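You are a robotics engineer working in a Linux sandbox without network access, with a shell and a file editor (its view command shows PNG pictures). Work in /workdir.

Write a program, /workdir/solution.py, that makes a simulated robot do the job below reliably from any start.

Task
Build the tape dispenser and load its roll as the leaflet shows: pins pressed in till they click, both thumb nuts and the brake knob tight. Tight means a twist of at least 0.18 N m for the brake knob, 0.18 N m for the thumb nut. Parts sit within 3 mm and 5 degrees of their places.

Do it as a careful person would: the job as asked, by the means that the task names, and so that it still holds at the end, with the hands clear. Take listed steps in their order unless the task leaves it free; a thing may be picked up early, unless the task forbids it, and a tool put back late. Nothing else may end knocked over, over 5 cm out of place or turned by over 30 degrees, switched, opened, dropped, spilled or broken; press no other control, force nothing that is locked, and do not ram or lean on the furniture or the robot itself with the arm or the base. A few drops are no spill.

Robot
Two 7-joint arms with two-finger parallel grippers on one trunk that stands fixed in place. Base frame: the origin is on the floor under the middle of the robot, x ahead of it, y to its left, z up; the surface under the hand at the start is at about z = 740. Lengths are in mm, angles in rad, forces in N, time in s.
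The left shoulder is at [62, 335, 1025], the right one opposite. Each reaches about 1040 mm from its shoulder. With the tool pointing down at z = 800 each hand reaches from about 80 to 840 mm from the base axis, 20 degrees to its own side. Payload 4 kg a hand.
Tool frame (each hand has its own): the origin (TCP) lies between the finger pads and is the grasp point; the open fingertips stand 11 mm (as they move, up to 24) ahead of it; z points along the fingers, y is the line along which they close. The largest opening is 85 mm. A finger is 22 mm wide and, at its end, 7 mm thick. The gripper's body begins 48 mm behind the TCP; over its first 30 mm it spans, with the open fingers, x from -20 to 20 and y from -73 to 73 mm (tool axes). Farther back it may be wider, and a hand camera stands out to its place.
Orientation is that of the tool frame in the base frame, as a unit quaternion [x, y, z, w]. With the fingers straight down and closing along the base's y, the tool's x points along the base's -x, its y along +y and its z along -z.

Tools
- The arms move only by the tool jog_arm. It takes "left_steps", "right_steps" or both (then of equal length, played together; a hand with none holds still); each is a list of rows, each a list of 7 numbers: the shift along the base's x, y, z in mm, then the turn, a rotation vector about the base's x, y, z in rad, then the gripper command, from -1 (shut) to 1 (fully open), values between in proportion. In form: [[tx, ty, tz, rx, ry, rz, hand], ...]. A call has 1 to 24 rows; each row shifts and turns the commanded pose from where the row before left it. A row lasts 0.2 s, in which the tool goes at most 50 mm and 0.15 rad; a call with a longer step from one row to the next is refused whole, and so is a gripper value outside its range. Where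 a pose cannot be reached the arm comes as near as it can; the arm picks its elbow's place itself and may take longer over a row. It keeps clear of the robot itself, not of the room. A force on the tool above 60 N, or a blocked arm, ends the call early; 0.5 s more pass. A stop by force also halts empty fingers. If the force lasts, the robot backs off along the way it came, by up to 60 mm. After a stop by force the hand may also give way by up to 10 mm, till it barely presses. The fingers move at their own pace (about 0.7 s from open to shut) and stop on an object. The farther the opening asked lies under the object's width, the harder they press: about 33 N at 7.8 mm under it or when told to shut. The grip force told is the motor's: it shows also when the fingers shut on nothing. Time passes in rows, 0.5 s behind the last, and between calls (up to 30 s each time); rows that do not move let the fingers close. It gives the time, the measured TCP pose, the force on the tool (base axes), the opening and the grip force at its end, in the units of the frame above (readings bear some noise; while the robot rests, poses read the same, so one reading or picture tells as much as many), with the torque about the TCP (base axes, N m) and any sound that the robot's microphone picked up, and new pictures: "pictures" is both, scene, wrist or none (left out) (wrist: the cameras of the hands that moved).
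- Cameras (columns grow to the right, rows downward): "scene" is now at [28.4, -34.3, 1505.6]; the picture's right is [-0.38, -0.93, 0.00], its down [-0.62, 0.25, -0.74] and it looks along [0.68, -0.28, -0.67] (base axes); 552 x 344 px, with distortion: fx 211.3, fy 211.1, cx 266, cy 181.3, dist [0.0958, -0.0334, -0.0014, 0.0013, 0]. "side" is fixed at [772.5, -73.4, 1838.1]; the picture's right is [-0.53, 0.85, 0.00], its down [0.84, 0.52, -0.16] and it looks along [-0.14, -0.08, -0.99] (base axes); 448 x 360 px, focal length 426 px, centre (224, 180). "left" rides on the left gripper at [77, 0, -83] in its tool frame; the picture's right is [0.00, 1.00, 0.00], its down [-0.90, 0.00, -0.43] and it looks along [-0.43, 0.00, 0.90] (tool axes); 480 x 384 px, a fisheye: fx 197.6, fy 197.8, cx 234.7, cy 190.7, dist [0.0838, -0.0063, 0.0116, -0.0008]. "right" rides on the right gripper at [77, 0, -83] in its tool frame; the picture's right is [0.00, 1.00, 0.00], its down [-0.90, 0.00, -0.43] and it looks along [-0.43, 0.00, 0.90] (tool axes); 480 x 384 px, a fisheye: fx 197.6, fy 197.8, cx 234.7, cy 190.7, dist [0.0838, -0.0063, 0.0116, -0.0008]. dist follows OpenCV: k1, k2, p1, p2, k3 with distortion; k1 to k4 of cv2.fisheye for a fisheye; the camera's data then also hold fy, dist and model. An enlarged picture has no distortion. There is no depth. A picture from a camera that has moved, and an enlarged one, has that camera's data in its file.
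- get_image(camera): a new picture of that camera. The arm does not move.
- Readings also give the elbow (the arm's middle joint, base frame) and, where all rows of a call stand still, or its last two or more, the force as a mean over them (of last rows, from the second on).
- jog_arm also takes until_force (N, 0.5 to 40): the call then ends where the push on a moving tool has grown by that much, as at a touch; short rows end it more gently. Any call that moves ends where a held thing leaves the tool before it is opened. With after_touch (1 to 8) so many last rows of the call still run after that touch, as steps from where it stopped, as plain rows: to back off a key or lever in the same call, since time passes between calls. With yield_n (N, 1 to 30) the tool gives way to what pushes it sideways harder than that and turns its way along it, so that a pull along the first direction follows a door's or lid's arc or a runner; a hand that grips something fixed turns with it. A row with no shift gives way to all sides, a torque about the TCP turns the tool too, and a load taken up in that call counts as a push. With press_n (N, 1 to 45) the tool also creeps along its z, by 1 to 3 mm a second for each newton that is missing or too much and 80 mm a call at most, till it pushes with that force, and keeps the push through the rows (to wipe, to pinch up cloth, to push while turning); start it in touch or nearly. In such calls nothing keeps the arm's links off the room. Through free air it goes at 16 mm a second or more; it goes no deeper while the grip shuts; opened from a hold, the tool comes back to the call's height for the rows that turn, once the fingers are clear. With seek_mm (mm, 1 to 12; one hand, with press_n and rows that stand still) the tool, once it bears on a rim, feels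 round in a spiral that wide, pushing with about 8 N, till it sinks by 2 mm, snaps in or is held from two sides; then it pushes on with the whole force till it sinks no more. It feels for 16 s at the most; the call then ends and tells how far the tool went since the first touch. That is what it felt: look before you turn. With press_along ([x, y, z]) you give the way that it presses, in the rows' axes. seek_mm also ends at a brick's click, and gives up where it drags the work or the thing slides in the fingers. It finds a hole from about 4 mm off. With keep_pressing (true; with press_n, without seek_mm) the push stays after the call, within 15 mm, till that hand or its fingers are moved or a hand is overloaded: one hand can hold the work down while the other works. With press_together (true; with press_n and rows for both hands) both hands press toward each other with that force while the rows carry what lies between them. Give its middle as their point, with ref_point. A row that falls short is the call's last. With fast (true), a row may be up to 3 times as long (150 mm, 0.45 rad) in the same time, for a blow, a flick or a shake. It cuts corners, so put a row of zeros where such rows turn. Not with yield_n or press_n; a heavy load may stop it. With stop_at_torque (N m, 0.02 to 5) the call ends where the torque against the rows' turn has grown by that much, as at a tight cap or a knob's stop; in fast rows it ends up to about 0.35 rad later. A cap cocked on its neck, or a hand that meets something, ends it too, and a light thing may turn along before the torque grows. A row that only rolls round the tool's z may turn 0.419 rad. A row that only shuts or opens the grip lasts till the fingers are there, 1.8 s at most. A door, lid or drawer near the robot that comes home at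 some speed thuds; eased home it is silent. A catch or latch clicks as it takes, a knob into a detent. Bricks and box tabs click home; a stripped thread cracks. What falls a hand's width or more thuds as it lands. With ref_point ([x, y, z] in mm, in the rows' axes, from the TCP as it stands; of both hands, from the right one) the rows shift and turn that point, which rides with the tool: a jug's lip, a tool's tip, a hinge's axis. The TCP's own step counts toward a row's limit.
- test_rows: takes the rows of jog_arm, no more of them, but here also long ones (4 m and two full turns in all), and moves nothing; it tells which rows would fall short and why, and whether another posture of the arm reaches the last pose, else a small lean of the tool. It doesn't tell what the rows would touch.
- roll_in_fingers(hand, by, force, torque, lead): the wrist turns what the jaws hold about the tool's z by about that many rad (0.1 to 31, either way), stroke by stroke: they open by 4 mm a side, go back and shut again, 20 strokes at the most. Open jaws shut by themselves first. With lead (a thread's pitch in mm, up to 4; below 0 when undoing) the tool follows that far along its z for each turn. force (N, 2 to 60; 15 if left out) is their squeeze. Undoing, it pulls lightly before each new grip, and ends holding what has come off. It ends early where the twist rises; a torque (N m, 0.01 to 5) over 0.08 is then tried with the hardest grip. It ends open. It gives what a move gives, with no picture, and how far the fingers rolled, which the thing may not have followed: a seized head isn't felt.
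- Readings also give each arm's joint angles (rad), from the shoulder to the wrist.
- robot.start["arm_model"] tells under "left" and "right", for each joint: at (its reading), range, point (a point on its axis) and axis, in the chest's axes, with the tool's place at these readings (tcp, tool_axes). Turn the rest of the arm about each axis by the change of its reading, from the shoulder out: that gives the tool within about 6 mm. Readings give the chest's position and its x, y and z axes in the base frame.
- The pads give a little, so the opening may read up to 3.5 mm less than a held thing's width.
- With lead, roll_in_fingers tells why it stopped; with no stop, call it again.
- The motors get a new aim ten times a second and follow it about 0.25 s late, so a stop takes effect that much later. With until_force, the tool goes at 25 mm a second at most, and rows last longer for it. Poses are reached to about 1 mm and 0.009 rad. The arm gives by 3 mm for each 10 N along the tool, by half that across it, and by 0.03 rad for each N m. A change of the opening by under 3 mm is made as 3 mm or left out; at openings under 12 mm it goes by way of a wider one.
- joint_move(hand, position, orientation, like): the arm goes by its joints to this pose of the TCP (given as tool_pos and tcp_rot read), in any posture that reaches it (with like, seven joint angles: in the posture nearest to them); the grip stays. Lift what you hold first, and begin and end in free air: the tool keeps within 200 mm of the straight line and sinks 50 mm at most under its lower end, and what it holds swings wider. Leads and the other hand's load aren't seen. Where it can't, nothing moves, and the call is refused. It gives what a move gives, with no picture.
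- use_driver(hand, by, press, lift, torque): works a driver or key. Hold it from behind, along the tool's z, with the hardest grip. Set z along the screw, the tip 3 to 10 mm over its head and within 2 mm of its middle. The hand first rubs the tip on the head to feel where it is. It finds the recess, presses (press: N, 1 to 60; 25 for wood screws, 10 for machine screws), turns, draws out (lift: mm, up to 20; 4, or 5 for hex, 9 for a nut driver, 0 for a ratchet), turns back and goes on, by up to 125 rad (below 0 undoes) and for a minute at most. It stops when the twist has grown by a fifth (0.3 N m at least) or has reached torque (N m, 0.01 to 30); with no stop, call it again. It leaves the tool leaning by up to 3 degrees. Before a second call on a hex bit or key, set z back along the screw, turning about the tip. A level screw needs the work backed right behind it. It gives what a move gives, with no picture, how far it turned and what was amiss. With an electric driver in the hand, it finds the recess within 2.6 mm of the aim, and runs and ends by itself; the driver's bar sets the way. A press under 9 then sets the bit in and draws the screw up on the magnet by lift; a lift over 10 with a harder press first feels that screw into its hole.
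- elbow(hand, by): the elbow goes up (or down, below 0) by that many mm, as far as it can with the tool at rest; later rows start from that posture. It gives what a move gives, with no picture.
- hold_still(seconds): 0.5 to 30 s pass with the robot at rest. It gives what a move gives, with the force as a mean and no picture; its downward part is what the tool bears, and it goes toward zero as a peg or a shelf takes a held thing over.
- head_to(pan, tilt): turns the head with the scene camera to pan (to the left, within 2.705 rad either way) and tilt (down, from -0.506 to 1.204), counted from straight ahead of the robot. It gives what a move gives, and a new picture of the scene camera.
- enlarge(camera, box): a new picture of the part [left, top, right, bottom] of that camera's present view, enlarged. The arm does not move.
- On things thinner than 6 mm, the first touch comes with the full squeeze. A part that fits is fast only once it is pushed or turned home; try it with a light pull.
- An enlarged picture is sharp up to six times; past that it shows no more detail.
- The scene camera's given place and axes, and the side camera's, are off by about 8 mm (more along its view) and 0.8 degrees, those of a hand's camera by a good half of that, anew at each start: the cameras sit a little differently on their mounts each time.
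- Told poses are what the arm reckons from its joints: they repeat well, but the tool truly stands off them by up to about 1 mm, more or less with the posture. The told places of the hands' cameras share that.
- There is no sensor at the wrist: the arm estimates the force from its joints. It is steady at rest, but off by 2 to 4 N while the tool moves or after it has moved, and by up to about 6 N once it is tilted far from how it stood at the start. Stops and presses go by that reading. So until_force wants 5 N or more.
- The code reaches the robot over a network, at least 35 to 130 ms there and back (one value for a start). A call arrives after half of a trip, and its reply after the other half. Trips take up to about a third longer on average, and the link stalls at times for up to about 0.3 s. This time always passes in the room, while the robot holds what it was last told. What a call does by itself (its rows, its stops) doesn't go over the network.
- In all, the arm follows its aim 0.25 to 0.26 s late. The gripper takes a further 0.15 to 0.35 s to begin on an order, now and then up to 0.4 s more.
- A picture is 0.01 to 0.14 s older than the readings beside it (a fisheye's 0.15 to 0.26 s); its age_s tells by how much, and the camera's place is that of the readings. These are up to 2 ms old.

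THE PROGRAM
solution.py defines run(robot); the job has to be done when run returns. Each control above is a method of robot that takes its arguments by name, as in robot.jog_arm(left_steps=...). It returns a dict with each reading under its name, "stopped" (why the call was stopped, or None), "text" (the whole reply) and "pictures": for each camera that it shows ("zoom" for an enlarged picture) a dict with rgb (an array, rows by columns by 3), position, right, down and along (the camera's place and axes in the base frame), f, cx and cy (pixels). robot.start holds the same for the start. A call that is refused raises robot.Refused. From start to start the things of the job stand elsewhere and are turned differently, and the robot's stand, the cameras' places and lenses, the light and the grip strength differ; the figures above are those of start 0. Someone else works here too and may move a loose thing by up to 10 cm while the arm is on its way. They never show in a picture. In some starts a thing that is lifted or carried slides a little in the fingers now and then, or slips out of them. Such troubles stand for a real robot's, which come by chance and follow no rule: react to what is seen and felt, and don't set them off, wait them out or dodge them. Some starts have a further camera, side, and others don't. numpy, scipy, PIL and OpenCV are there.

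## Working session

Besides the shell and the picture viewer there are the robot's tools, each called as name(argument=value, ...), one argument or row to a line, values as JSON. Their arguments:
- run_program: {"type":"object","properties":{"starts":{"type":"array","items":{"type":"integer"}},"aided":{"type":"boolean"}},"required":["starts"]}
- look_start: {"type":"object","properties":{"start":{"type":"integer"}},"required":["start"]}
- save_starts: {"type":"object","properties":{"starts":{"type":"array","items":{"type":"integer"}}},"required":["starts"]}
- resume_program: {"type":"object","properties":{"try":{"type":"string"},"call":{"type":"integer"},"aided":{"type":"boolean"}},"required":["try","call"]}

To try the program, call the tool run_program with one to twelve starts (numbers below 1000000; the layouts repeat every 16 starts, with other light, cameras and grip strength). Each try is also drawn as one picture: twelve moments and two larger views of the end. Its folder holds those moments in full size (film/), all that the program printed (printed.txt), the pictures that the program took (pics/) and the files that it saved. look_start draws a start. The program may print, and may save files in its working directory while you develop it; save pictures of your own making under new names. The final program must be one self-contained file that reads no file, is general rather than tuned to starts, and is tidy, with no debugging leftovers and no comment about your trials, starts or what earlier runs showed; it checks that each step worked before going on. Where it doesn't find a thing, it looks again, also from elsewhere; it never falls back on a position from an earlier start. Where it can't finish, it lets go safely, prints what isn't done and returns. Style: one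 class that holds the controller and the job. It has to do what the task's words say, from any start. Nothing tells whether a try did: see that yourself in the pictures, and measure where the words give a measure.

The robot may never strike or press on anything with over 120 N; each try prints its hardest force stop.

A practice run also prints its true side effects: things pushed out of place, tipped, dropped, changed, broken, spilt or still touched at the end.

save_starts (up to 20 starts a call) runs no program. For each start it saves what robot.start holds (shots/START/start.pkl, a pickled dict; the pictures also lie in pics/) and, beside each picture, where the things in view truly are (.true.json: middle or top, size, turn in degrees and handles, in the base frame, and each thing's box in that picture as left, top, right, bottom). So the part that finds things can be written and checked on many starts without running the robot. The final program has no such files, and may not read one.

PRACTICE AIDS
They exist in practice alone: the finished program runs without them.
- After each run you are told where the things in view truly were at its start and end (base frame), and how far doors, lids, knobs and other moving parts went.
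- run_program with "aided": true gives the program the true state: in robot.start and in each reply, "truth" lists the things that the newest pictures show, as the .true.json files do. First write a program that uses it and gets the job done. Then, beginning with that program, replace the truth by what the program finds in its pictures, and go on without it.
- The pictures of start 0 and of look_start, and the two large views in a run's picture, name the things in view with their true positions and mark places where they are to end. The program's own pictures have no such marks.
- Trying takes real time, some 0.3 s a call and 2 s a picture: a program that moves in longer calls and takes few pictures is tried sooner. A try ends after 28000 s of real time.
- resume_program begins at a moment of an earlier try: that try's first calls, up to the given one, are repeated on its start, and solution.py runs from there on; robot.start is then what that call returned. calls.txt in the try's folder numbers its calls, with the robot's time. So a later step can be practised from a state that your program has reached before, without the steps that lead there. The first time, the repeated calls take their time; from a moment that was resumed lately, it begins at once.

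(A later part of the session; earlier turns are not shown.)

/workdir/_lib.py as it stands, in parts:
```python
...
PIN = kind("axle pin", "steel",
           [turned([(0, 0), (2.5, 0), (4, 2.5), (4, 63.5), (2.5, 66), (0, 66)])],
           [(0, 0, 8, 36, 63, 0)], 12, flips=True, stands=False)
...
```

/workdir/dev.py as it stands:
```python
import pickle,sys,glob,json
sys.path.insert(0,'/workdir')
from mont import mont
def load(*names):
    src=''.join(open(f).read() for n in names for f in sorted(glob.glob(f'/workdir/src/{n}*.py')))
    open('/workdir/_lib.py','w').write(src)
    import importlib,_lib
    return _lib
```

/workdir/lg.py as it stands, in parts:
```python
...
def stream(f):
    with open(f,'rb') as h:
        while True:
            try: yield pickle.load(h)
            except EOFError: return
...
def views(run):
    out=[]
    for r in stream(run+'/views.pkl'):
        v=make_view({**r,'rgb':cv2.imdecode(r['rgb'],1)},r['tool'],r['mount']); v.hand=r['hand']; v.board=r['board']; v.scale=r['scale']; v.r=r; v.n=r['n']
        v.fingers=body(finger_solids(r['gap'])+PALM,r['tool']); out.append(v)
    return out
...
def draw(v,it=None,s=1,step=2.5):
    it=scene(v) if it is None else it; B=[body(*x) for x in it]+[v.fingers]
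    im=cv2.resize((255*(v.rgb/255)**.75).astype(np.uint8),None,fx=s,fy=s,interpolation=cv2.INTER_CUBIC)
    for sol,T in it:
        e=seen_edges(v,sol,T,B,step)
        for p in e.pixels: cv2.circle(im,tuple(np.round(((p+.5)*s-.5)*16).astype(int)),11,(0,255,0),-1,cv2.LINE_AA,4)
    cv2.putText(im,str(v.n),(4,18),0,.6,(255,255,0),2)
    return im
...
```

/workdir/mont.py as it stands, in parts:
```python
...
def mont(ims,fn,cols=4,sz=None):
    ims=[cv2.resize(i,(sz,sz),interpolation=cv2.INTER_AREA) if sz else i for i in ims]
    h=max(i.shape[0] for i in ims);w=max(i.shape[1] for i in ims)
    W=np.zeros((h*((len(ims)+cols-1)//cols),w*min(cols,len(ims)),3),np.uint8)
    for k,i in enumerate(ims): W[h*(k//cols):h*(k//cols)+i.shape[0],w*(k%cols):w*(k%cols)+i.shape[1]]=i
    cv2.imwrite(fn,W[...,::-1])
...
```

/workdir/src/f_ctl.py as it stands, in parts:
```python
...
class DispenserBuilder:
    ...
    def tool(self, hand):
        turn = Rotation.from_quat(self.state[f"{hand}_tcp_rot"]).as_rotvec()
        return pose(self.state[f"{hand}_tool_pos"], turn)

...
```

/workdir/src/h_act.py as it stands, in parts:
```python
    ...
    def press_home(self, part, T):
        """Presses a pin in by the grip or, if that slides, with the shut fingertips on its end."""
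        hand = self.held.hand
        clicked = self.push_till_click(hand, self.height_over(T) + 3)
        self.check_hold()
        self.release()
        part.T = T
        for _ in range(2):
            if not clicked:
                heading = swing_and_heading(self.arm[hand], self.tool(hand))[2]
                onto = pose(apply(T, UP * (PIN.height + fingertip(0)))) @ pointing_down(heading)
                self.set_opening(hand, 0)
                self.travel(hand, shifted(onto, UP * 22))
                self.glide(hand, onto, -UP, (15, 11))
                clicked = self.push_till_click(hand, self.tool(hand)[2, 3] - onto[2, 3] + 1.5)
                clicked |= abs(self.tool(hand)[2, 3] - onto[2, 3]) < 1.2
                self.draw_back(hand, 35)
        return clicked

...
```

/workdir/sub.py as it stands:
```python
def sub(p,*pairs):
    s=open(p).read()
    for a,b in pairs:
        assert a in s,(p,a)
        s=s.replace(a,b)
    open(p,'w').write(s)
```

run_program(
  starts=[0,1,4,6,7,11,12,13],
  aided=true,
)

```text
start 0: the program ran to its end; ended at 872 s after 261 calls; force stops 0; side effects: none; picture: runs/014_start0/film.png
truly, at the start (base frame, mm): brake washer middle [780.0, -345.0, 762.0], turned -90.0 degrees; roll hub middle [522.0, -160.0, 774.0], turned 92.0 degrees; new tape roll middle [604.0, -517.0, 776.0], turned 60.0 degrees; brake collar middle [809.0, -449.0, 758.0], turned -43.0 degrees; pressure roller middle [747.0, -216.0, 774.0], turned -94.0 degrees; guide roller middle [618.0, -10.0, 774.0], turned -161.0 degrees; tape wiper middle [560.0, 185.0, 777.0], turned -90.0 degrees; hand grip middle [640.0, 221.0, 778.0], turned -113.0 degrees; cheek plate middle [770.0, 239.0, 762.0], turned 174.0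 degrees; brake knob middle [688.0, -329.0, 761.0], turned -105.0 degrees; axle pin middle [560.0, 55.0, 785.0], turned -90.0 degrees; thumb nut middle [730.0, -480.0, 759.0], turned -165.0 degrees; axle pin middle [560.0, 115.0, 785.0], turned -90.0 degrees; thumb nut middle [750.0, -420.0, 759.0], turned -112.0 degrees; side plate middle [650.0, -145.0, 790.0], turned -90.0 degrees; tape dispenser kit board middle [670.0, -145.0, 756.0], turned -90.0 degrees
truly, at the end (base frame, mm): brake washer middle [780.0, -345.0, 762.0], turned -90.0 degrees; roll hub middle [522.0, -160.0, 774.0], turned 92.0 degrees; new tape roll middle [604.0, -517.0, 776.0], turned 60.0 degrees; brake collar middle [809.0, -449.0, 758.0], turned -43.0 degrees; pressure roller middle [747.0, -216.0, 774.0], turned -94.0 degrees; guide roller middle [618.0, -10.0, 774.0], turned -161.0 degrees; tape wiper middle [560.0, 185.0, 777.0], turned -90.0 degrees; hand grip middle [640.0, 221.0, 778.0], turned -113.0 degrees; cheek plate middle [770.0, 239.0, 762.0], turned 174.0 degrees; brake knob middle [688.0, -329.0, 761.0], turned -105.0 degrees; axle pin middle [620.0, -124.0, 794.0], turned -108.0 degrees; thumb nut middle [730.0, -480.0, 759.0], turned -165.0 degrees; axle pin middle [560.0, 115.0, 785.0], turned -90.0 degrees; thumb nut middle [750.0, -420.0, 759.0], turned -112.0 degrees
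The axle pin: it did not stay on.
The axle pin: no grasp is free.
The axle pin: no grasp is free.
The axle pin: no grasp is free.
The axle pin: no grasp is free.
The axle pin: no grasp is free.
The axle pin: no grasp is free.
The axle pin: no grasp is free.
The axle pin: it is not where it was seen.
The axle pin: it is not where it was seen.
The axle pin: it is not where it was seen.
The axle pin: no grasp is free.
Not done: axle pin, axle pin, guide roller, pressure roller, hand grip, tape wiper, cheek plate, thumb nut, thumb nut, brake washer, roll hub, tape roll, brake collar, brake knob.

start 1: the program ran to its end; ended at 780 s after 277 calls; force stops 0; side effects: none; picture: runs/014_start1/film.png
truly, at the start (base frame, mm): brake washer middle [730.0, -245.0, 762.0], turned -90.0 degrees; roll hub middle [437.0, -50.0, 771.0], turned -168.0 degrees; new tape roll middle [524.0, -364.0, 776.0], turned 103.0 degrees; brake collar middle [658.0, -302.0, 758.0], turned 71.0 degrees; pressure roller middle [687.0, 65.0, 774.0], turned -90.0 degrees; guide roller middle [728.0, 216.0, 774.0], turned -42.0 degrees; tape wiper middle [510.0, 285.0, 777.0], turned -90.0 degrees; hand grip middle [404.0, 91.0, 752.0], turned -80.0 degrees; cheek plate middle [513.0, 385.0, 762.0], turned 88.0 degrees; brake knob middle [669.0, -198.0, 761.0], turned 174.0 degrees; axle pin middle [510.0, 155.0, 785.0], turned -90.0 degrees; thumb nut middle [568.0, -469.0, 759.0], turned -12.0 degrees; axle pin middle [510.0, 215.0, 785.0], turned -90.0 degrees; thumb nut middle [485.0, -257.0, 759.0], turned 89.0 degrees; side plate middle [600.0, -45.0, 790.0], turned -90.0 degrees; tape dispenser kit board middle [620.0, -45.0, 756.0], turned -90.0 degrees
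truly, at the end (base frame, mm): brake washer middle [730.0, -245.0, 762.0], turned -90.0 degrees; roll hub middle [437.0, -50.0, 771.0], turned -168.0 degrees; new tape roll middle [524.0, -364.0, 776.0], turned 103.0 degrees; brake collar middle [658.0, -302.0, 758.0], turned 71.0 degrees; pressure roller middle [687.0, 65.0, 774.0], turned -90.0 degrees; guide roller middle [728.0, 216.0, 774.0], turned -42.0 degrees; tape wiper middle [510.0, 285.0, 777.0], turned -90.0 degrees; hand grip middle [404.0, 91.0, 752.0], turned -80.0 degrees; cheek plate middle [513.0, 385.0, 762.0], turned 88.0 degrees; brake knob middle [669.0, -198.0, 761.0], turned 174.0 degrees; axle pin middle [471.0, -177.0, 756.0], turned -90.0 degrees; thumb nut middle [568.0, -469.0, 759.0], turned -12.0 degrees; axle pin middle [510.0, 215.0, 785.0], turned -90.0 degrees; thumb nut middle [485.0, -257.0, 759.0], turned 89.0 degrees
The axle pin: it did not stay on.
The axle pin: it is not where it was seen.
The axle pin: it is not where it was seen.
The axle pin: it is not where it was seen.
The axle pin: no grasp is free.
The axle pin: no grasp is free.
The axle pin: no grasp is free.
The axle pin: no grasp is free.
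The axle pin: no grasp is free.
The axle pin: no grasp is free.
The axle pin: the fingers did not get it.
Not done: axle pin, axle pin, guide roller, pressure roller, hand grip, tape wiper, cheek plate, thumb nut, thumb nut, brake washer, roll hub, tape roll, brake collar, brake knob.

start 4: the program ran to its end; ended at 1647 s after 666 calls; force stops 0; side effects: none; picture: runs/014_start4/film.png
truly, at the start (base frame, mm): brake washer middle [780.0, -295.0, 762.0], turned -90.0 degrees; roll hub middle [536.0, -335.0, 774.0], turned -177.0 degrees; new tape roll middle [494.0, -159.0, 774.0], turned -59.0 degrees; brake collar middle [637.0, -417.0, 758.0], turned -175.0 degrees; pressure roller middle [652.0, 120.0, 774.0], turned -151.0 degrees; guide roller middle [537.0, 135.0, 774.0], turned 13.0 degrees; tape wiper middle [560.0, 235.0, 777.0], turned -90.0 degrees; hand grip middle [539.0, 305.0, 778.0], turned 129.0 degrees; cheek plate middle [755.0, 135.0, 762.0], turned -90.0 degrees; brake knob middle [756.0, -11.0, 761.0], turned 98.0 degrees; axle pin middle [560.0, 105.0, 785.0], turned -90.0 degrees; thumb nut middle [810.0, -515.0, 759.0], turned -178.0 degrees; axle pin middle [560.0, 165.0, 785.0], turned -90.0 degrees; thumb nut middle [679.0, -407.0, 759.0], turned -107.0 degrees; side plate middle [650.0, -95.0, 790.0], turned -90.0 degrees; tape dispenser kit board middle [670.0, -95.0, 756.0], turned -90.0 degrees
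truly, at the end (base frame, mm): brake washer middle [650.0, -148.0, 760.0], turned -77.0 degrees; roll hub middle [650.0, -147.0, 784.0], turned -163.0 degrees; new tape roll middle [650.0, -147.0, 789.0], turned -43.0 degrees; brake collar middle [650.0, -147.0, 812.0], turned -147.0 degrees; pressure roller middle [612.0, -16.0, 786.0], turned -122.0 degrees; guide roller middle [612.0, -65.0, 786.0], turned 6.0 degrees; tape wiper middle [649.0, 4.0, 783.0], turned -90.0 degrees; hand grip middle [687.0, -43.0, 784.0], turned 89.0 degrees; cheek plate middle [649.0, -38.0, 820.0], turned -91.0 degrees; brake knob middle [650.0, -147.0, 827.0], turned 75.0 degrees; axle pin middle [612.0, -65.0, 787.0], turned -90.0 degrees; thumb nut middle [686.0, -70.0, 822.0], turned -146.0 degrees; axle pin middle [613.0, -17.0, 787.0], turned -91.0 degrees; thumb nut middle [687.0, -16.0, 822.0], turned -86.0 degrees
The guide roller: it is not where it was seen.
The guide roller: it is not where it was seen.
The guide roller: it is not where it was seen.
The guide roller: it was not found.
The dispenser is built and loaded.

start 6: the program ran to its end; ended at 590 s after 298 calls; force stops 0; side effects: none; picture: runs/014_start6/film.png
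truly, at the start (base frame, mm): brake washer middle [730.0, -145.0, 762.0], turned -90.0 degrees; roll hub middle [444.0, -58.0, 772.0], turned -153.0 degrees; new tape roll middle [653.0, -383.0, 775.0], turned -85.0 degrees; brake collar middle [725.0, -232.0, 758.0], turned 77.0 degrees; pressure roller middle [667.0, 221.0, 774.0], turned 149.0 degrees; guide roller middle [432.0, 444.0, 750.0], turned 93.0 degrees; tape wiper middle [510.0, 385.0, 777.0], turned -90.0 degrees; hand grip middle [439.0, 155.0, 775.0], turned -35.0 degrees; cheek plate middle [606.0, 426.0, 762.0], turned 66.0 degrees; brake knob middle [731.0, -51.0, 761.0], turned 134.0 degrees; axle pin middle [510.0, 255.0, 785.0], turned -90.0 degrees; thumb nut middle [556.0, -368.0, 759.0], turned -120.0 degrees; axle pin middle [510.0, 315.0, 785.0], turned -90.0 degrees; thumb nut middle [550.0, -300.0, 759.0], turned 98.0 degrees; side plate middle [600.0, 55.0, 790.0], turned -90.0 degrees; tape dispenser kit board middle [620.0, 55.0, 756.0], turned -90.0 degrees
truly, at the end (base frame, mm): brake washer middle [730.0, -145.0, 762.0], turned -90.0 degrees; roll hub middle [414.0, 3.0, 768.0], turned 170.0 degrees; new tape roll middle [653.0, -383.0, 775.0], turned -85.0 degrees; brake collar middle [725.0, -232.0, 758.0], turned 77.0 degrees; pressure roller middle [667.0, 221.0, 774.0], turned 149.0 degrees; guide roller middle [432.0, 444.0, 750.0], turned 93.0 degrees; tape wiper middle [510.0, 385.0, 777.0], turned -90.0 degrees; hand grip middle [439.0, 155.0, 775.0], turned -35.0 degrees; cheek plate middle [606.0, 426.0, 762.0], turned 66.0 degrees; brake knob middle [731.0, -51.0, 761.0], turned 134.0 degrees; axle pin middle [600.0, 63.0, 762.0], turned -122.0 degrees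; thumb nut middle [556.0, -368.0, 759.0], turned -120.0 degrees; axle pin middle [510.0, 315.0, 785.0], turned -90.0 degrees; thumb nut middle [550.0, -300.0, 759.0], turned 98.0 degrees
The axle pin: it did not stay on.
The axle pin: no grasp is free.
The axle pin: it is not where it was seen.
The axle pin: it is not where it was seen.
The axle pin: it has moved.
The axle pin: it is not where it was seen.
The axle pin: it is not where it was seen.
The axle pin: it is not where it was seen.
The axle pin: it is not where it was seen.
The axle pin: it was not found.
The axle pin: it is not where it was seen.
The axle pin: it is not where it was seen.
Not done: axle pin, axle pin, guide roller, pressure roller, hand grip, tape wiper, cheek plate, thumb nut, thumb nut, brake washer, roll hub, tape roll, brake collar, brake knob.

start 7: the program ran to its end; ended at 853 s after 430 calls; force stops 0; side effects: none; picture: runs/014_start7/film.png
truly, at the start (base frame, mm): brake washer middle [730.0, -245.0, 762.0], turned -90.0 degrees; roll hub middle [571.0, -243.0, 774.0], turned 109.0 degrees; new tape roll middle [501.0, -383.0, 776.0], turned 81.0 degrees; brake collar middle [466.0, -173.0, 758.0], turned -46.0 degrees; pressure roller middle [717.0, -50.0, 774.0], turned -131.0 degrees; guide roller middle [495.0, 183.0, 774.0], turned 101.0 degrees; tape wiper middle [510.0, 285.0, 777.0], turned -90.0 degrees; hand grip middle [445.0, 68.0, 776.0], turned 158.0 degrees; cheek plate middle [648.0, 307.0, 762.0], turned 119.0 degrees; brake knob middle [662.0, -265.0, 761.0], turned 103.0 degrees; axle pin middle [510.0, 155.0, 785.0], turned -90.0 degrees; thumb nut middle [439.0, -269.0, 752.0], turned -73.0 degrees; axle pin middle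 [510.0, 215.0, 785.0], turned -90.0 degrees; thumb nut middle [682.0, -431.0, 759.0], turned 138.0 degrees; side plate middle [600.0, -45.0, 790.0], turned -90.0 degrees; tape dispenser kit board middle [620.0, -45.0, 756.0], turned -90.0 degrees
truly, at the end (base frame, mm): brake washer middle [730.0, -245.0, 762.0], turned -90.0 degrees; roll hub middle [571.0, -243.0, 774.0], turned 109.0 degrees; new tape roll middle [501.0, -383.0, 776.0], turned 81.0 degrees; brake collar middle [466.0, -173.0, 758.0], turned -46.0 degrees; pressure roller middle [561.0, 34.0, 786.0], turned -133.0 degrees; guide roller middle [562.0, -14.0, 786.0], turned 101.0 degrees; tape wiper middle [599.0, 55.0, 783.0], turned -90.0 degrees; hand grip middle [636.0, 10.0, 784.0], turned 89.0 degrees; cheek plate middle [597.0, 15.0, 820.0], turned -90.0 degrees; brake knob middle [662.0, -265.0, 761.0], turned 103.0 degrees; axle pin middle [562.0, -14.0, 787.0], turned -76.0 degrees; thumb nut middle [636.0, 36.0, 829.0], turned -86.0 degrees; axle pin middle [562.0, 34.0, 787.0], turned -136.0 degrees; thumb nut middle [682.0, -431.0, 759.0], turned 138.0 degrees
The thumb nut: it left the fingers.
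The thumb nut: it is not where it was seen.
Not done: thumb nut, thumb nut, brake washer, roll hub, tape roll, brake collar, brake knob.

start 11: the program ran to its end; ended at 1688 s after 618 calls; force stops 0; side effects: none; picture: runs/014_start11/film.png
truly, at the start (base frame, mm): brake washer middle [780.0, -245.0, 762.0], turned -90.0 degrees; roll hub middle [515.0, -140.0, 774.0], turned 27.0 degrees; new tape roll middle [826.0, -356.0, 776.0], turned -24.0 degrees; brake collar middle [669.0, -385.0, 758.0], turned 66.0 degrees; pressure roller middle [786.0, -63.0, 774.0], turned -178.0 degrees; guide roller middle [815.0, 292.0, 774.0], turned 107.0 degrees; tape wiper middle [560.0, 285.0, 777.0], turned -90.0 degrees; hand grip middle [610.0, 405.0, 774.0], turned -118.0 degrees; cheek plate middle [766.0, 400.0, 760.0], turned -154.0 degrees; brake knob middle [765.0, -172.0, 761.0], turned 97.0 degrees; axle pin middle [560.0, 155.0, 785.0], turned -90.0 degrees; thumb nut middle [466.0, -332.0, 747.0], turned 153.0 degrees; axle pin middle [560.0, 215.0, 785.0], turned -90.0 degrees; thumb nut middle [737.0, -474.0, 759.0], turned 85.0 degrees; side plate middle [650.0, -45.0, 790.0], turned -90.0 degrees; tape dispenser kit board middle [670.0, -45.0, 756.0], turned -90.0 degrees
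truly, at the end (base frame, mm): brake washer middle [650.0, -96.0, 760.0], turned -78.0 degrees; roll hub middle [650.0, -96.0, 784.0], turned 12.0 degrees; new tape roll middle [651.0, -96.0, 789.0], turned -8.0 degrees; brake collar middle [650.0, -96.0, 812.0], turned 81.0 degrees; pressure roller middle [613.0, 34.0, 786.0], turned -178.0 degrees; guide roller middle [613.0, -14.0, 786.0], turned 46.0 degrees; tape wiper middle [650.0, 55.0, 783.0], turned -91.0 degrees; hand grip middle [687.0, 7.0, 784.0], turned 90.0 degrees; cheek plate middle [649.0, 13.0, 820.0], turned -90.0 degrees; brake knob middle [650.0, -96.0, 827.0], turned 75.0 degrees; axle pin middle [612.0, -14.0, 787.0], turned -106.0 degrees; thumb nut middle [686.0, -19.0, 822.0], turned 136.0 degrees; axle pin middle [613.0, 34.0, 787.0], turned -105.0 degrees; thumb nut middle [687.0, 35.0, 822.0], turned 116.0 degrees
The dispenser is built and loaded.

start 12: the program ran to its end; ended at 794 s after 392 calls; force stops 0; side effects: none; picture: runs/014_start12/film.png
truly, at the start (base frame, mm): brake washer middle [730.0, -195.0, 762.0], turned -90.0 degrees; roll hub middle [484.0, -183.0, 774.0], turned -177.0 degrees; new tape roll middle [599.0, -333.0, 776.0], turned -53.0 degrees; brake collar middle [553.0, -438.0, 751.0], turned -2.0 degrees; pressure roller middle [722.0, 9.0, 774.0], turned -42.0 degrees; guide roller middle [485.0, 163.0, 774.0], turned 146.0 degrees; tape wiper middle [510.0, 335.0, 777.0], turned -90.0 degrees; hand grip middle [622.0, 460.0, 773.0], turned 129.0 degrees; cheek plate middle [664.0, 308.0, 762.0], turned 68.0 degrees; brake knob middle [708.0, -78.0, 761.0], turned 153.0 degrees; axle pin middle [510.0, 205.0,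 785.0], turned -90.0 degrees; thumb nut middle [469.0, -376.0, 759.0], turned 174.0 degrees; axle pin middle [510.0, 265.0, 785.0], turned -90.0 degrees; thumb nut middle [447.0, -263.0, 752.0], turned -29.0 degrees; side plate middle [600.0, 5.0, 790.0], turned -90.0 degrees; tape dispenser kit board middle [620.0, 5.0, 756.0], turned -90.0 degrees
truly, at the end (base frame, mm): brake washer middle [730.0, -195.0, 762.0], turned -90.0 degrees; roll hub middle [484.0, -183.0, 774.0], turned -177.0 degrees; new tape roll middle [599.0, -333.0, 776.0], turned -53.0 degrees; brake collar middle [553.0, -438.0, 751.0], turned -2.0 degrees; pressure roller middle [561.0, 84.0, 786.0], turned -45.0 degrees; guide roller middle [562.0, 36.0, 786.0], turned 146.0 degrees; tape wiper middle [598.0, 105.0, 783.0], turned -90.0 degrees; hand grip middle [636.0, 58.0, 784.0], turned 90.0 degrees; cheek plate middle [597.0, 65.0, 820.0], turned -90.0 degrees; brake knob middle [708.0, -78.0, 761.0], turned 153.0 degrees; axle pin middle [561.0, 36.0, 787.0], turned -105.0 degrees; thumb nut middle [469.0, -376.0, 759.0], turned 174.0 degrees; axle pin middle [561.0, 84.0, 787.0], turned -105.0 degrees; thumb nut middle [635.0, 86.0, 829.0], turned -40.0 degrees
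Not done: thumb nut, thumb nut, brake washer, roll hub, tape roll, brake collar, brake knob.

start 13: the program ran to its end; ended at 760 s after 327 calls; force stops 0; side effects: none; picture: runs/014_start13/film.png
truly, at the start (base frame, mm): brake washer middle [730.0, -245.0, 762.0], turned -90.0 degrees; roll hub middle [439.0, -153.0, 771.0], turned 123.0 degrees; new tape roll middle [544.0, -446.0, 776.0], turned 28.0 degrees; brake collar middle [713.0, -446.0, 758.0], turned -12.0 degrees; pressure roller middle [722.0, 52.0, 774.0], turned -155.0 degrees; guide roller middle [550.0, 125.0, 774.0], turned 107.0 degrees; tape wiper middle [510.0, 285.0, 777.0], turned -90.0 degrees; hand grip middle [618.0, 431.0, 752.0], turned -173.0 degrees; cheek plate middle [692.0, 182.0, 762.0], turned 28.0 degrees; brake knob middle [662.0, -205.0, 761.0], turned -80.0 degrees; axle pin middle [510.0, 155.0, 785.0], turned -90.0 degrees; thumb nut middle [678.0, -401.0, 759.0], turned -147.0 degrees; axle pin middle [510.0, 215.0, 785.0], turned -90.0 degrees; thumb nut middle [725.0, -311.0, 759.0], turned -29.0 degrees; side plate middle [600.0, -45.0, 790.0], turned -90.0 degrees; tape dispenser kit board middle [620.0, -45.0, 756.0], turned -90.0 degrees
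truly, at the end (base frame, mm): brake washer middle [730.0, -245.0, 762.0], turned -90.0 degrees; roll hub middle [439.0, -153.0, 771.0], turned 123.0 degrees; new tape roll middle [544.0, -446.0, 776.0], turned 28.0 degrees; brake collar middle [713.0, -446.0, 758.0], turned -12.0 degrees; pressure roller middle [722.0, 52.0, 774.0], turned -155.0 degrees; guide roller middle [550.0, 125.0, 774.0], turned 107.0 degrees; tape wiper middle [510.0, 285.0, 777.0], turned -90.0 degrees; hand grip middle [618.0, 431.0, 752.0], turned -173.0 degrees; cheek plate middle [692.0, 182.0, 762.0], turned 28.0 degrees; brake knob middle [662.0, -205.0, 761.0], turned -80.0 degrees; axle pin middle [563.0, -15.0, 787.0], turned -105.0 degrees; thumb nut middle [678.0, -401.0, 759.0], turned -147.0 degrees; axle pin middle [600.0, 12.0, 762.0], turned -119.0 degrees; thumb nut middle [725.0, -311.0, 759.0], turned -29.0 degrees
The axle pin: it did not stay on.
The axle pin: no grasp is free.
The axle pin: no grasp is free.
The axle pin: it is not where it was seen.
The axle pin: no grasp is free.
The axle pin: it is not where it was seen.
The axle pin: no grasp is free.
The axle pin: it is not where it was seen.
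The axle pin: it is not where it was seen.
The axle pin: it is not where it was seen.
The axle pin: no grasp is free.
The axle pin: it is not where it was seen.
Not done: axle pin, guide roller, pressure roller, hand grip, tape wiper, cheek plate, thumb nut, thumb nut, brake washer, roll hub, tape roll, brake collar, brake knob.
```

```bash
cd /workdir; for s in 0 1 6 13; do echo "## $s"; grep -v '   glide' runs/014_start$s/notes.txt | awk '/!!/{print; exit} {print}' | tail -16 | cut -c1-260; done; grep '^==' runs/014_start4/notes.txt | tail -1;  stat -c %y runs/014_start4/solution.py runs/014_start4/notes.txt
```

```text
## 0
   push 8.43 [-1.4, 1.0, -0.2]
   push 6.73 [-0.8, 0.4, -0.1]
   push 4.73 [-2.1, 0.5, 0.6]
   push 2.63 [-0.5, 1.4, 1.5]
   push 0.83 [-0.9, 0.7, 0.1]
   push -0.97 [-0.3, 0.1, 0.1]
   push 10.43 [-1.4, -0.8, -0.6]
   push 8.43 [-0.4, 1.3, -0.7]
   push 5.93 [-1.0, 1.1, 0.3]
   push 4.33 [-2.0, 0.9, 0.2]
   push 2.03 [-1.8, -0.4, -0.1]
   push 0.43 [-1.2, -0.9, 1.2]
   push -2.17 [-2.1, 1.5, 1.7]
  sits [ 0.01  0.04  0.01  0.02  0.   -0.  ] 0.15
  sits [-0.11 -0.17 -0.29  0.12 -0.1  -0.  ] 0.33
  !! it did not stay on 128
## 1
   push 8.31 [1.3, 0.7, 2.1]
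   push 6.01 [1.3, 0.2, 1.6]
   push 4.51 [0.9, 0.4, 2.3]
   push 2.41 [0.6, 0.2, 2.2]
   push 0.31 [1.1, 0.1, 1.4]
   push -1.59 [0.7, 0.5, 1.4]
   push 11.01 [0.4, 1.4, 1.1]
   push 9.11 [0.0, 1.0, 0.9]
   push 6.81 [0.0, 0.9, 0.8]
   push 5.31 [-0.1, 1.0, 1.1]
   push 3.01 [-0.5, 0.9, 1.4]
   push 1.31 [-0.2, 0.9, 1.6]
   push -0.69 [0.1, 0.7, 1.0]
  sits [ 0.03  0.04  0.19  0.03 -0.01 -0.  ] 0.21
  sits [ 0.27  0.24 -0.27  0.12 -0.05 -0.  ] 0.36
  !! it did not stay on 123
## 6
   push 10.87 [2.3, -0.9, 3.0]
   push 8.37 [0.7, -1.8, 3.0]
   push 6.17 [-0.3, -0.7, 4.2]
   push 3.97 [-0.2, -0.8, 2.0]
   push 1.67 [1.8, -1.7, 3.8]
   push -0.03 [0.7, -1.1, 3.7]
   push 11.07 [1.3, -1.2, 1.6]
   push 8.37 [0.2, -2.2, 1.8]
   push 6.67 [1.4, -0.3, 2.4]
   push 5.17 [0.5, -1.3, 3.0]
   push 2.97 [0.2, -0.4, 4.0]
   push 0.67 [1.0, 0.4, 3.9]
   push -1.43 [-0.5, 0.5, 4.0]
  sits [ 0.02 -0.44 -0.   -0.07 -0.    0.  ] 0.16
  sits [-0.09 -0.14 -0.03 -0.11  0.07  0.  ] 0.2
  !! it did not stay on 122
## 13
   push 8.52 [-0.7, -0.4, -0.6]
   push 6.12 [-1.3, 0.2, -1.9]
   push 4.42 [0.4, -0.2, -0.2]
   push 2.32 [-0.2, -1.2, 0.3]
   push 0.32 [-0.3, -0.4, 0.2]
   push -1.58 [-0.4, -2.1, 0.9]
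   push 10.72 [-0.8, 0.9, -1.8]
   push 8.32 [0.2, 1.5, -1.2]
   push 6.22 [-1.1, 1.9, -1.7]
   push 4.52 [-1.8, 1.1, -3.5]
   push 2.62 [-0.1, 0.3, -2.4]
   push 0.22 [0.5, -0.1, -1.0]
   push -1.58 [-0.8, -0.9, -0.9]
  sits [ 0.1   0.05 -0.39 -0.01  0.01 -0.  ] 0.22
  sits [ 0.26  0.07 -0.76 -0.1   0.11 -0.  ] 0.46
  !! it did not stay on 159
== step 13 brake knob call 605 t=1332.0 cpu=197 mem=223
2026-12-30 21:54:25.566577401 +0000
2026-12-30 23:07:42.811773669 +0000
```

```bash
cd /workdir && for s in 7 12; do echo "## $s"; grep -v '   glide' runs/014_start$s/notes.txt | awk '/== step 7/{p=1} p' | cut -c1-230; done
```

```text
## 7
== step 7 thumb nut call 286 t=477.1 cpu=96 mem=226
inspected thumb nut [-0.46  1.4   0.45] 0.72 90.0
  move left False 2.51 52.5 [-14.33   0.    25.23] 37.5
  hover [ 0.05 -0.53 -0.15 -0.    0.    0.  ] 0.8
  shut 24.5 24.5 [-0.48 -0.   -0.25 -0.   -0.   -0.  ]
  [303] jog_arm t=515.2 heard: thud | stopped in row 20 (left hand): the held thing left the tool; the commanded pose is now the measured one
  !! it left the fingers 303
inspected thumb nut [-21.56 -21.42  11.92] -0.25 90.0
  !! it is not where it was seen 316
inspected thumb nut [-0.46 -0.16  0.64] 0.87 180.0
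  move left False 3.15 135.0 [-13.17  -0.    -9.63] 45.0
  hover [ 0.06  0.14  0.21 -0.   -0.   -0.  ] 0.75
  shut 24.8 24.5 [ 0.48  0.   -0.2   0.    0.    0.  ]
  in hand [-0.36 -0.03  0.17  0.03 -0.24 -0.02] 0.73
  lowered [ 0.11  0.01  0.85  0.03  0.08 -0.09] [-5.5, -1.3, 2.0]
inspected thumb nut [ 0.31  0.4  -0.3 ] 0.76 90.0
  move left False 2.66 67.5 [-17.99   0.    20.98] 22.5
  hover [ 0.12  0.62  0.09 -0.   -0.    0.  ] 0.82
  shut 24.5 24.5 [-0.01 -0.   -1.2  -0.   -0.   -0.  ]
  in hand [ 0.03 -0.19  0.56  0.02  0.78  0.01] 0.82
  lowered [-0.38  0.17 -0.97 -0.    0.05 -0.02] [-5.6, -2.6, 6.1]
inspected thumb nut [-0.36  0.47  1.59] 0.79 0.0
  move left True 0.47 0.0 [ 0.    0.   28.83] 0.0
  hover [ 0.16  0.3   0.06 -0.   -0.   -0.  ] 0.76
  shut 25.2 24.5 [-0.35 -0.    0.17 -0.   -0.   -0.  ]
  in hand [-0.25 -0.21  0.46 -0.01  0.13 -0.  ] 0.83
  plate [ 0.12  1.13 -0.08 -0.    0.   -0.25] 0.82
  lowered [ 0.46 -0.17 -5.39 -0.22 -0.22  0.14] [-2.1, -0.1, 4.8]
  [395] roll_in_fingers t=743.9 fingers rolled: 6.196 | strokes: 3
  rolled 6.2 6.27 [ 0.12 -0.41  5.11] 38.0
  [400] roll_in_fingers t=767.0 fingers rolled: 0.0 | strokes: 0 | stopped: the jaws are shut, and hold nothing
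  rolled 6.2 6.27 [-22.28  26.59  -4.09] 0.0
  [404] roll_in_fingers t=784.5 fingers rolled: 0.0 | strokes: 0 | stopped: the jaws are shut, and hold nothing
  rolled 6.2 6.27 [-26.28  64.79 -15.19] 0.0
  [406] jog_arm t=794.0 left hand out of reach, approached as far as the arm can: row 18 (row 18: joint 7 at its end (1 is at the shoulder); short by 3.0 mm and 0.052 rad)
  [407] roll_in_fingers t=796.0 fingers rolled: 0.0 | strokes: 0 | stopped: the jaws are shut, and hold nothing
  rolled 6.2 6.27 [-30.28  83.99 -20.29] 0.0
  [409] jog_arm t=806.1 left hand out of reach, approached as far as the arm can: row 21 (row 21: joint 7 at its end (1 is at the shoulder); short by 4.0 mm and 0.052 rad)
  [410] roll_in_fingers t=808.2 fingers rolled: 0.0 | strokes: 0 | stopped: the jaws are shut, and hold nothing
  rolled 6.2 6.27 [-30.08 106.69 -25.09] 0.0
  [412] jog_arm t=815.1 left hand out of reach, approached as far as the arm can: row 5 (row 5: joint 7 at its end (1 is at the shoulder); short by 3.0 mm and 0.052 rad)
  [413] roll_in_fingers t=817.1 fingers rolled: 0.0 | strokes: 0 | stopped: the jaws are shut, and hold nothing
  rolled 6.2 6.27 [-32.28 114.49 -25.79] 0.0
  [414] jog_arm t=818.5 left hand out of reach, approached as far as the arm can: row 4 (row 4: joint 7 at its end (1 is at the shoulder); short by 3.0 mm and 0.052 rad)
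  [415] roll_in_fingers t=820.5 fingers rolled: 0.0 | strokes: 0 | stopped: the jaws are shut, and hold nothing
  rolled 6.2 6.27 [-33.88 114.59 -25.69] 0.0
  [417] jog_arm t=829.4 left hand out of reach, approached as far as the arm can: row 15 (row 15: joint 7 at its end (1 is at the shoulder); short by 3.0 mm and 0.052 rad)
  sits [ 0.21  0.07  6.67  0.    0.06 -0.  ] 0.29
  [421] jog_arm t=833.1 left hand out of reach, approached as far as the arm can: row 1 (row 1: joint 7 at its end (1 is at the shoulder); short by 5.0 mm and 0.122 rad)
  [422] jog_arm t=833.8 left hand out of reach, approached as far as the arm can: row 1 (row 1: joint 7 at its end (1 is at the shoulder); short by 37.0 mm and 0.0 rad)
  sits [-0.7   0.35  5.98 -0.02 -0.07  0.  ] 0.79
## 12
== step 7 thumb nut call 331 t=607.9 cpu=111 mem=224
inspected thumb nut [-0.76 -1.27 -0.58] 0.71 60.41
  move left True 2.12 0.0 [ 0.    0.   28.83] 60.41
  hover [ 0.22  0.57 -0.01  0.    0.    0.  ] 0.83
  shut 24.3 24.5 [ 0.89  0.    0.31  0.    0.   -0.  ]
  in hand [-0.01 -0.08  0.51  0.01 -0.16  0.  ] 0.85
  plate [ 0.18 -0.16  0.21 -0.02  0.01  0.08] 0.8
  lowered [-0.55  0.17 -6.1  -0.04 -0.14 -0.06] [-3.2, 1.5, 3.1]
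  [355] roll_in_fingers t=669.5 fingers rolled: 6.196 | strokes: 3
  rolled 6.2 6.27 [ 0.75 -0.96  4.41] 37.6
  [360] roll_in_fingers t=692.7 fingers rolled: 0.0 | strokes: 0 | stopped: the jaws are shut, and hold nothing
  rolled 6.2 6.27 [-16.25  30.54  -6.49] 0.0
  [364] roll_in_fingers t=711.0 fingers rolled: 0.0 | strokes: 0 | stopped: the jaws are shut, and hold nothing
  rolled 6.2 6.27 [-28.95  61.74 -18.59] 0.0
  [368] roll_in_fingers t=728.8 fingers rolled: 0.0 | strokes: 0 | stopped: the jaws are shut, and hold nothing
  rolled 6.2 6.27 [-42.95  91.04 -29.49] 0.0
  [372] roll_in_fingers t=746.4 fingers rolled: 0.0 | strokes: 0 | stopped: the jaws are shut, and hold nothing
  rolled 6.2 6.27 [-48.65 119.34 -37.09] 0.0
  [375] jog_arm t=761.6 left hand out of reach, approached as far as the arm can: row 19 (row 19: joint 7 at its end (1 is at the shoulder); short by 4.0 mm and 0.052 rad)
  [376] roll_in_fingers t=763.6 fingers rolled: 0.0 | strokes: 0 | stopped: the jaws are shut, and hold nothing
  rolled 6.2 6.27 [-55.85 131.54 -39.19] 0.0
  [377] jog_arm t=764.6 left hand out of reach, approached as far as the arm can: row 2 (row 2: joint 7 at its end (1 is at the shoulder); short by 5.0 mm and 0.052 rad)
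  [378] roll_in_fingers t=766.7 fingers rolled: 0.0 | strokes: 0 | stopped: the jaws are shut, and hold nothing
  rolled 6.2 6.27 [-56.65 131.74 -39.09] 0.0
  [379] jog_arm t=771.1 left hand out of reach, approached as far as the arm can: row 19 (row 19: joint 7 at its end (1 is at the shoulder); short by 4.0 mm and 0.052 rad)
  sits [-0.18 -0.04 -0.14 -0.04 -0.03  0.  ] 0.34
  [383] jog_arm t=774.9 left hand out of reach, approached as far as the arm can: row 1 (row 1: joint 7 at its end (1 is at the shoulder); short by 5.0 mm and 0.105 rad)
  [384] jog_arm t=775.6 left hand out of reach, approached as far as the arm can: row 1 (row 1: joint 7 at its end (1 is at the shoulder); short by 27.0 mm and 0.0 rad)
  sits [-1.86 -0.18  6.59 -0.07 -0.08  0.  ] 0.8
```

```bash
cd /workdir && for s in 0 1 6; do echo "## $s"; awk '/!!/{exit} {print}' runs/014_start$s/notes.txt | awk '/shut/{p=1} p' | head -22 | cut -c1-200; done; python - <<'E'
from lg import *
L=list(stream('runs/014_start7/log.pkl'))
for i in range(394,401):
    n,k,r=L[i]; rows=k.get('left_steps'); print(i,n,len(rows) if rows else k, np.round(rows[0],3) if rows else '', r['left_tool_pos'],r['left_tcp_rot'],r['left_joint angles'],r['time'],r['stopped'])
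E
```

```text
## 0
  shut 8.1 8 [ 0.63  0.   -0.5  -0.   -0.    0.  ]
  in hand [-1.93 -0.07  4.06 -0.17  1.83  0.  ] 0.83
  in hand [-0.1   0.04  0.34 -0.16  0.06 -0.01] 0.82
  plate [ 0.39  0.03 -0.21 -0.    0.01 -0.07] 0.81
   glide 10 [-0.06 -0.44  0.25 -3.96  5.98  2.67] [0.1, 0.3, 0.2]
   glide 6 [-0.01 -0.53 -0.15  0.18 -0.16 -1.45] [0.0, -0.5, 0.3]
   glide 2 [ 0.19 -0.33  0.45  0.18 -0.16 -1.45] [-0.7, 1.3, 1.3]
  lowered [ 0.09 -0.33 -4.25  0.01 -0.01 -0.08] [-0.8, 0.6, 1.8]
   push 8.75 [-1.7, 1.4, 5.3]
   push 8.75 [-2.4, 2.1, 7.8]
   push 8.75 [-1.3, 0.6, 9.3]
   push 8.65 [-1.6, -0.1, 11.2]
   push 8.55 [-1.6, 0.0, 13.1]
   push 8.35 [-1.4, -0.2, 16.0]
   push 8.35 [-1.7, 0.5, 16.4]
   push 8.15 [-1.5, 0.2, 18.4]
   push 7.85 [-1.9, 0.0, 20.6]
   push 7.15 [-0.9, -0.1, 20.7]
   push 6.95 [-0.2, 0.7, 22.0]
   push 6.65 [0.7, -0.8, 25.5]
   push 5.75 [-0.7, -1.1, 27.0]
   push 5.55 [-1.0, -1.0, 28.4]
## 1
  shut 8.0 8 [-0.14  0.    0.25  0.    0.    0.  ]
  in hand [-5.03 -0.36 11.54  0.12 -0.64  0.02] 0.84
  in hand [ 0.17 -0.03 -0.35 -0.18  0.3   0.02] 0.86
  plate [ 0.1   0.2   0.25 -0.    0.   -0.02] 0.85
   glide 10 [ 0.58  0.16 -0.55  1.26 -6.9   0.63] [0.8, 1.5, 0.6]
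   glide 6 [0.07 0.31 0.18 1.94 3.28 2.55] [0.9, 0.6, 0.2]
   glide 2 [-0.43  0.41  0.38  1.94  3.28  2.55] [1.5, 0.7, 0.4]
  lowered [-0.73  0.51 -5.02  0.11  0.19  0.15] [1.3, 1.2, 1.6]
   push 5.38 [0.1, 1.5, 1.2]
   push 3.48 [0.7, 1.4, 0.5]
   push 2.18 [0.5, 1.1, 2.5]
   push 2.18 [0.0, 1.4, 4.8]
   push 2.18 [-0.4, 1.9, 7.3]
   push 2.18 [-0.2, 2.3, 9.8]
   push 2.38 [-0.7, 2.7, 12.5]
   push 1.98 [-0.3, 1.9, 14.5]
   push 1.78 [0.2, 1.6, 16.5]
   push 0.88 [0.8, 1.0, 18.2]
   push -1.22 [1.1, 1.2, 18.2]
   glide 15 [ 0.36  0.42  0.01  0.    4.   -0.  ] [1.5, 1.4, 2.3]
   glide 11 [ 0.26  0.52 -0.29  0.    4.   -0.  ] [1.2, 0.9, 2.5]
   push 10.31 [1.4, 0.2, 2.1]
## 6
  shut 7.7 8 [ 0.54 -0.   -0.58  0.    0.   -0.  ]
  in hand [-4.4  -0.36  9.66 -0.03 -0.5   0.04] 0.87
  in hand [-0.12  0.06  0.3  -0.21 -0.01  0.01] 0.87
  plate [-0.36  0.75 -0.04 -0.    0.   -0.08] 0.82
   glide 10 [-0.48 -0.85  0.63 -8.24  5.35  5.94] [1.4, -1.1, 2.3]
   glide 6 [ 0.29 -0.07 -0.57  3.76 -4.1  -2.24] [1.0, -1.8, 2.8]
   glide 2 [-0.06  0.17  0.13  4.29 -2.17 -4.16] [0.4, -2.1, 3.8]
  lowered [ 0.39 -0.17 -5.27  0.21 -0.23 -0.24] [1.7, -0.7, 2.0]
   push 5.43 [1.9, -2.2, 2.8]
   push 4.43 [0.7, -2.7, 2.9]
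   push 3.23 [1.8, -2.5, 4.8]
   push 3.23 [0.7, -1.8, 8.7]
   push 3.13 [-0.3, -2.5, 11.3]
   push 3.03 [-0.8, -1.9, 14.3]
   push 2.73 [-0.4, -2.5, 15.7]
   push 2.33 [-0.1, -2.8, 16.6]
   push 1.63 [0.3, -2.1, 19.7]
   push 1.13 [0.8, -1.6, 21.2]
   push -0.07 [1.0, -2.3, 23.1]
   glide 15 [ 0.09  0.59  0.47 -2.   -6.    0.  ] [0.5, -1.4, 3.4]
   glide 11 [ 0.09  0.39 -0.43 -4.    2.   -0.  ] [0.6, 0.0, 3.0]
   push 10.87 [2.3, -0.9, 3.0]
394 jog_arm 11 [ 0.    0.   -0.41  0.    0.    0.   -1.  ] [635.8, 36.0, 851.2] [0.965, -0.264, 0.0, 0.001] [0.244, 1.058, -0.635, 0.902, 0.562, 1.321, -0.213] 721.0 None
395 roll_in_fingers {'hand': 'left', 'by': 6.2, 'force': 25, 'torque': 0.33, 'lead': 1.25}  [635.7, 35.8, 849.9] [0.224, 0.975, 0.0, -0.001] [0.206, 1.098, -0.785, 0.897, 0.7, 1.365, 2.787] 743.9 None
396 jog_arm 24 [-0.    0.    0.01 -0.   -0.   -0.03 -0.11] [632.8, 37.7, 848.7] [0.456, 0.89, 0.001, 0.004] [0.106, 1.466, -1.801, 0.929, 1.632, 1.813, 3.051] 749.3 None
397 jog_arm 24 [-0.    0.    0.01 -0.   -0.   -0.03 -0.11] [624.4, 43.8, 847.6] [0.488, 0.872, 0.004, 0.019] [0.058, 1.471, -1.803, 1.045, 1.63, 1.794, 3.06] 754.7 None
398 jog_arm 24 [-0.    0.    0.01 -0.   -0.   -0.03 -0.11] [617.1, 53.0, 847.4] [0.513, 0.857, 0.005, 0.037] [0.017, 1.515, -1.883, 1.159, 1.702, 1.824, 3.063] 760.0 None
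399 jog_arm 19 [-0.    0.    0.01 -0.   -0.   -0.03 -0.11] [613.3, 62.8, 840.8] [0.523, 0.851, 0.008, 0.043] [-0.03, 1.482, -1.794, 1.216, 1.628, 1.751, 3.06] 764.4 None
400 roll_in_fingers {'hand': 'left', 'by': 12.5, 'force': 25, 'torque': 0.33, 'lead': 1.25}  [613.3, 62.8, 840.7] [0.523, 0.851, 0.008, 0.043] [-0.03, 1.482, -1.792, 1.216, 1.628, 1.751, 3.06] 767.0 the jaws are shut, and hold nothing
```

```bash
cd /workdir && python - <<'E'
from sub import sub
sub('src/h_act.py',("self.tool(hand))[2]\n","self.tool(hand))[3]\n"))
E
python rep.py 014 | grep -E '####|in hand' | cut -c1-150; rm -f pics/a.png; OMP_NUM_THREADS=1 python - <<'E'
from lg import *
ims=[]
for s in (0,1,6):
    V=[v for v in views(f'runs/014_start{s}') if v.r['held']][:2]
    for v in V: ims.append(draw(v,[(PIN.solids,v.tool@v.r['held'][1])],s=1.3,step=4))
mont([ims[i] for i in (0,2,4,1,3,5)],'pics/a.png',3)
E
```

```text
##### runs/014_start0 Not done: axle pin, axle pin, guide roller, pressure roller, hand grip, tape wiper, cheek plate, thumb nut, thumb nut, brake was
   0 axle pin | in hand [-1.93 -0.07  4.06 -0.17  1.83  0.  ] 0.83
##### runs/014_start1 Not done: axle pin, axle pin, guide roller, pressure roller, hand grip, tape wiper, cheek plate, thumb nut, thumb nut, brake was
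   0 axle pin | in hand [-5.03 -0.36 11.54  0.12 -0.64  0.02] 0.84
   0 axle pin | in hand [-4.15  0.01 -7.06  0.06  8.73  0.15] 0.81
##### runs/014_start4 The dispenser is built and loaded. ['== step 13 brake knob call 605 t=1332.0 cpu=197 mem=223']
##### runs/014_start6 Not done: axle pin, axle pin, guide roller, pressure roller, hand grip, tape wiper, cheek plate, thumb nut, thumb nut, brake was
   0 axle pin | in hand [-4.4  -0.36  9.66 -0.03 -0.5   0.04] 0.87
##### runs/014_start7 Not done: thumb nut, thumb nut, brake washer, roll hub, tape roll, brake collar, brake knob. ['== step 7 thumb nut call 286 t=47
   5 tape wiper | in hand [-3.74 -0.27  5.44  0.01  1.04  0.09] 0.86
##### runs/014_start11 The dispenser is built and loaded. ['== step 13 brake knob call 561 t=1400.8 cpu=219 mem=263']
##### runs/014_start12 Not done: thumb nut, thumb nut, brake washer, roll hub, tape roll, brake collar, brake knob. ['== step 7 thumb nut call 331 t=6
   5 tape wiper | in hand [-3.14 -0.04  3.66  0.27  1.2  -0.38] 0.92
##### runs/014_start13 Not done: axle pin, guide roller, pressure roller, hand grip, tape wiper, cheek plate, thumb nut, thumb nut, brake washer, roll
   1 axle pin | in hand [-4.59 -0.1   8.75 -0.   -0.38  0.01] 0.79
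```

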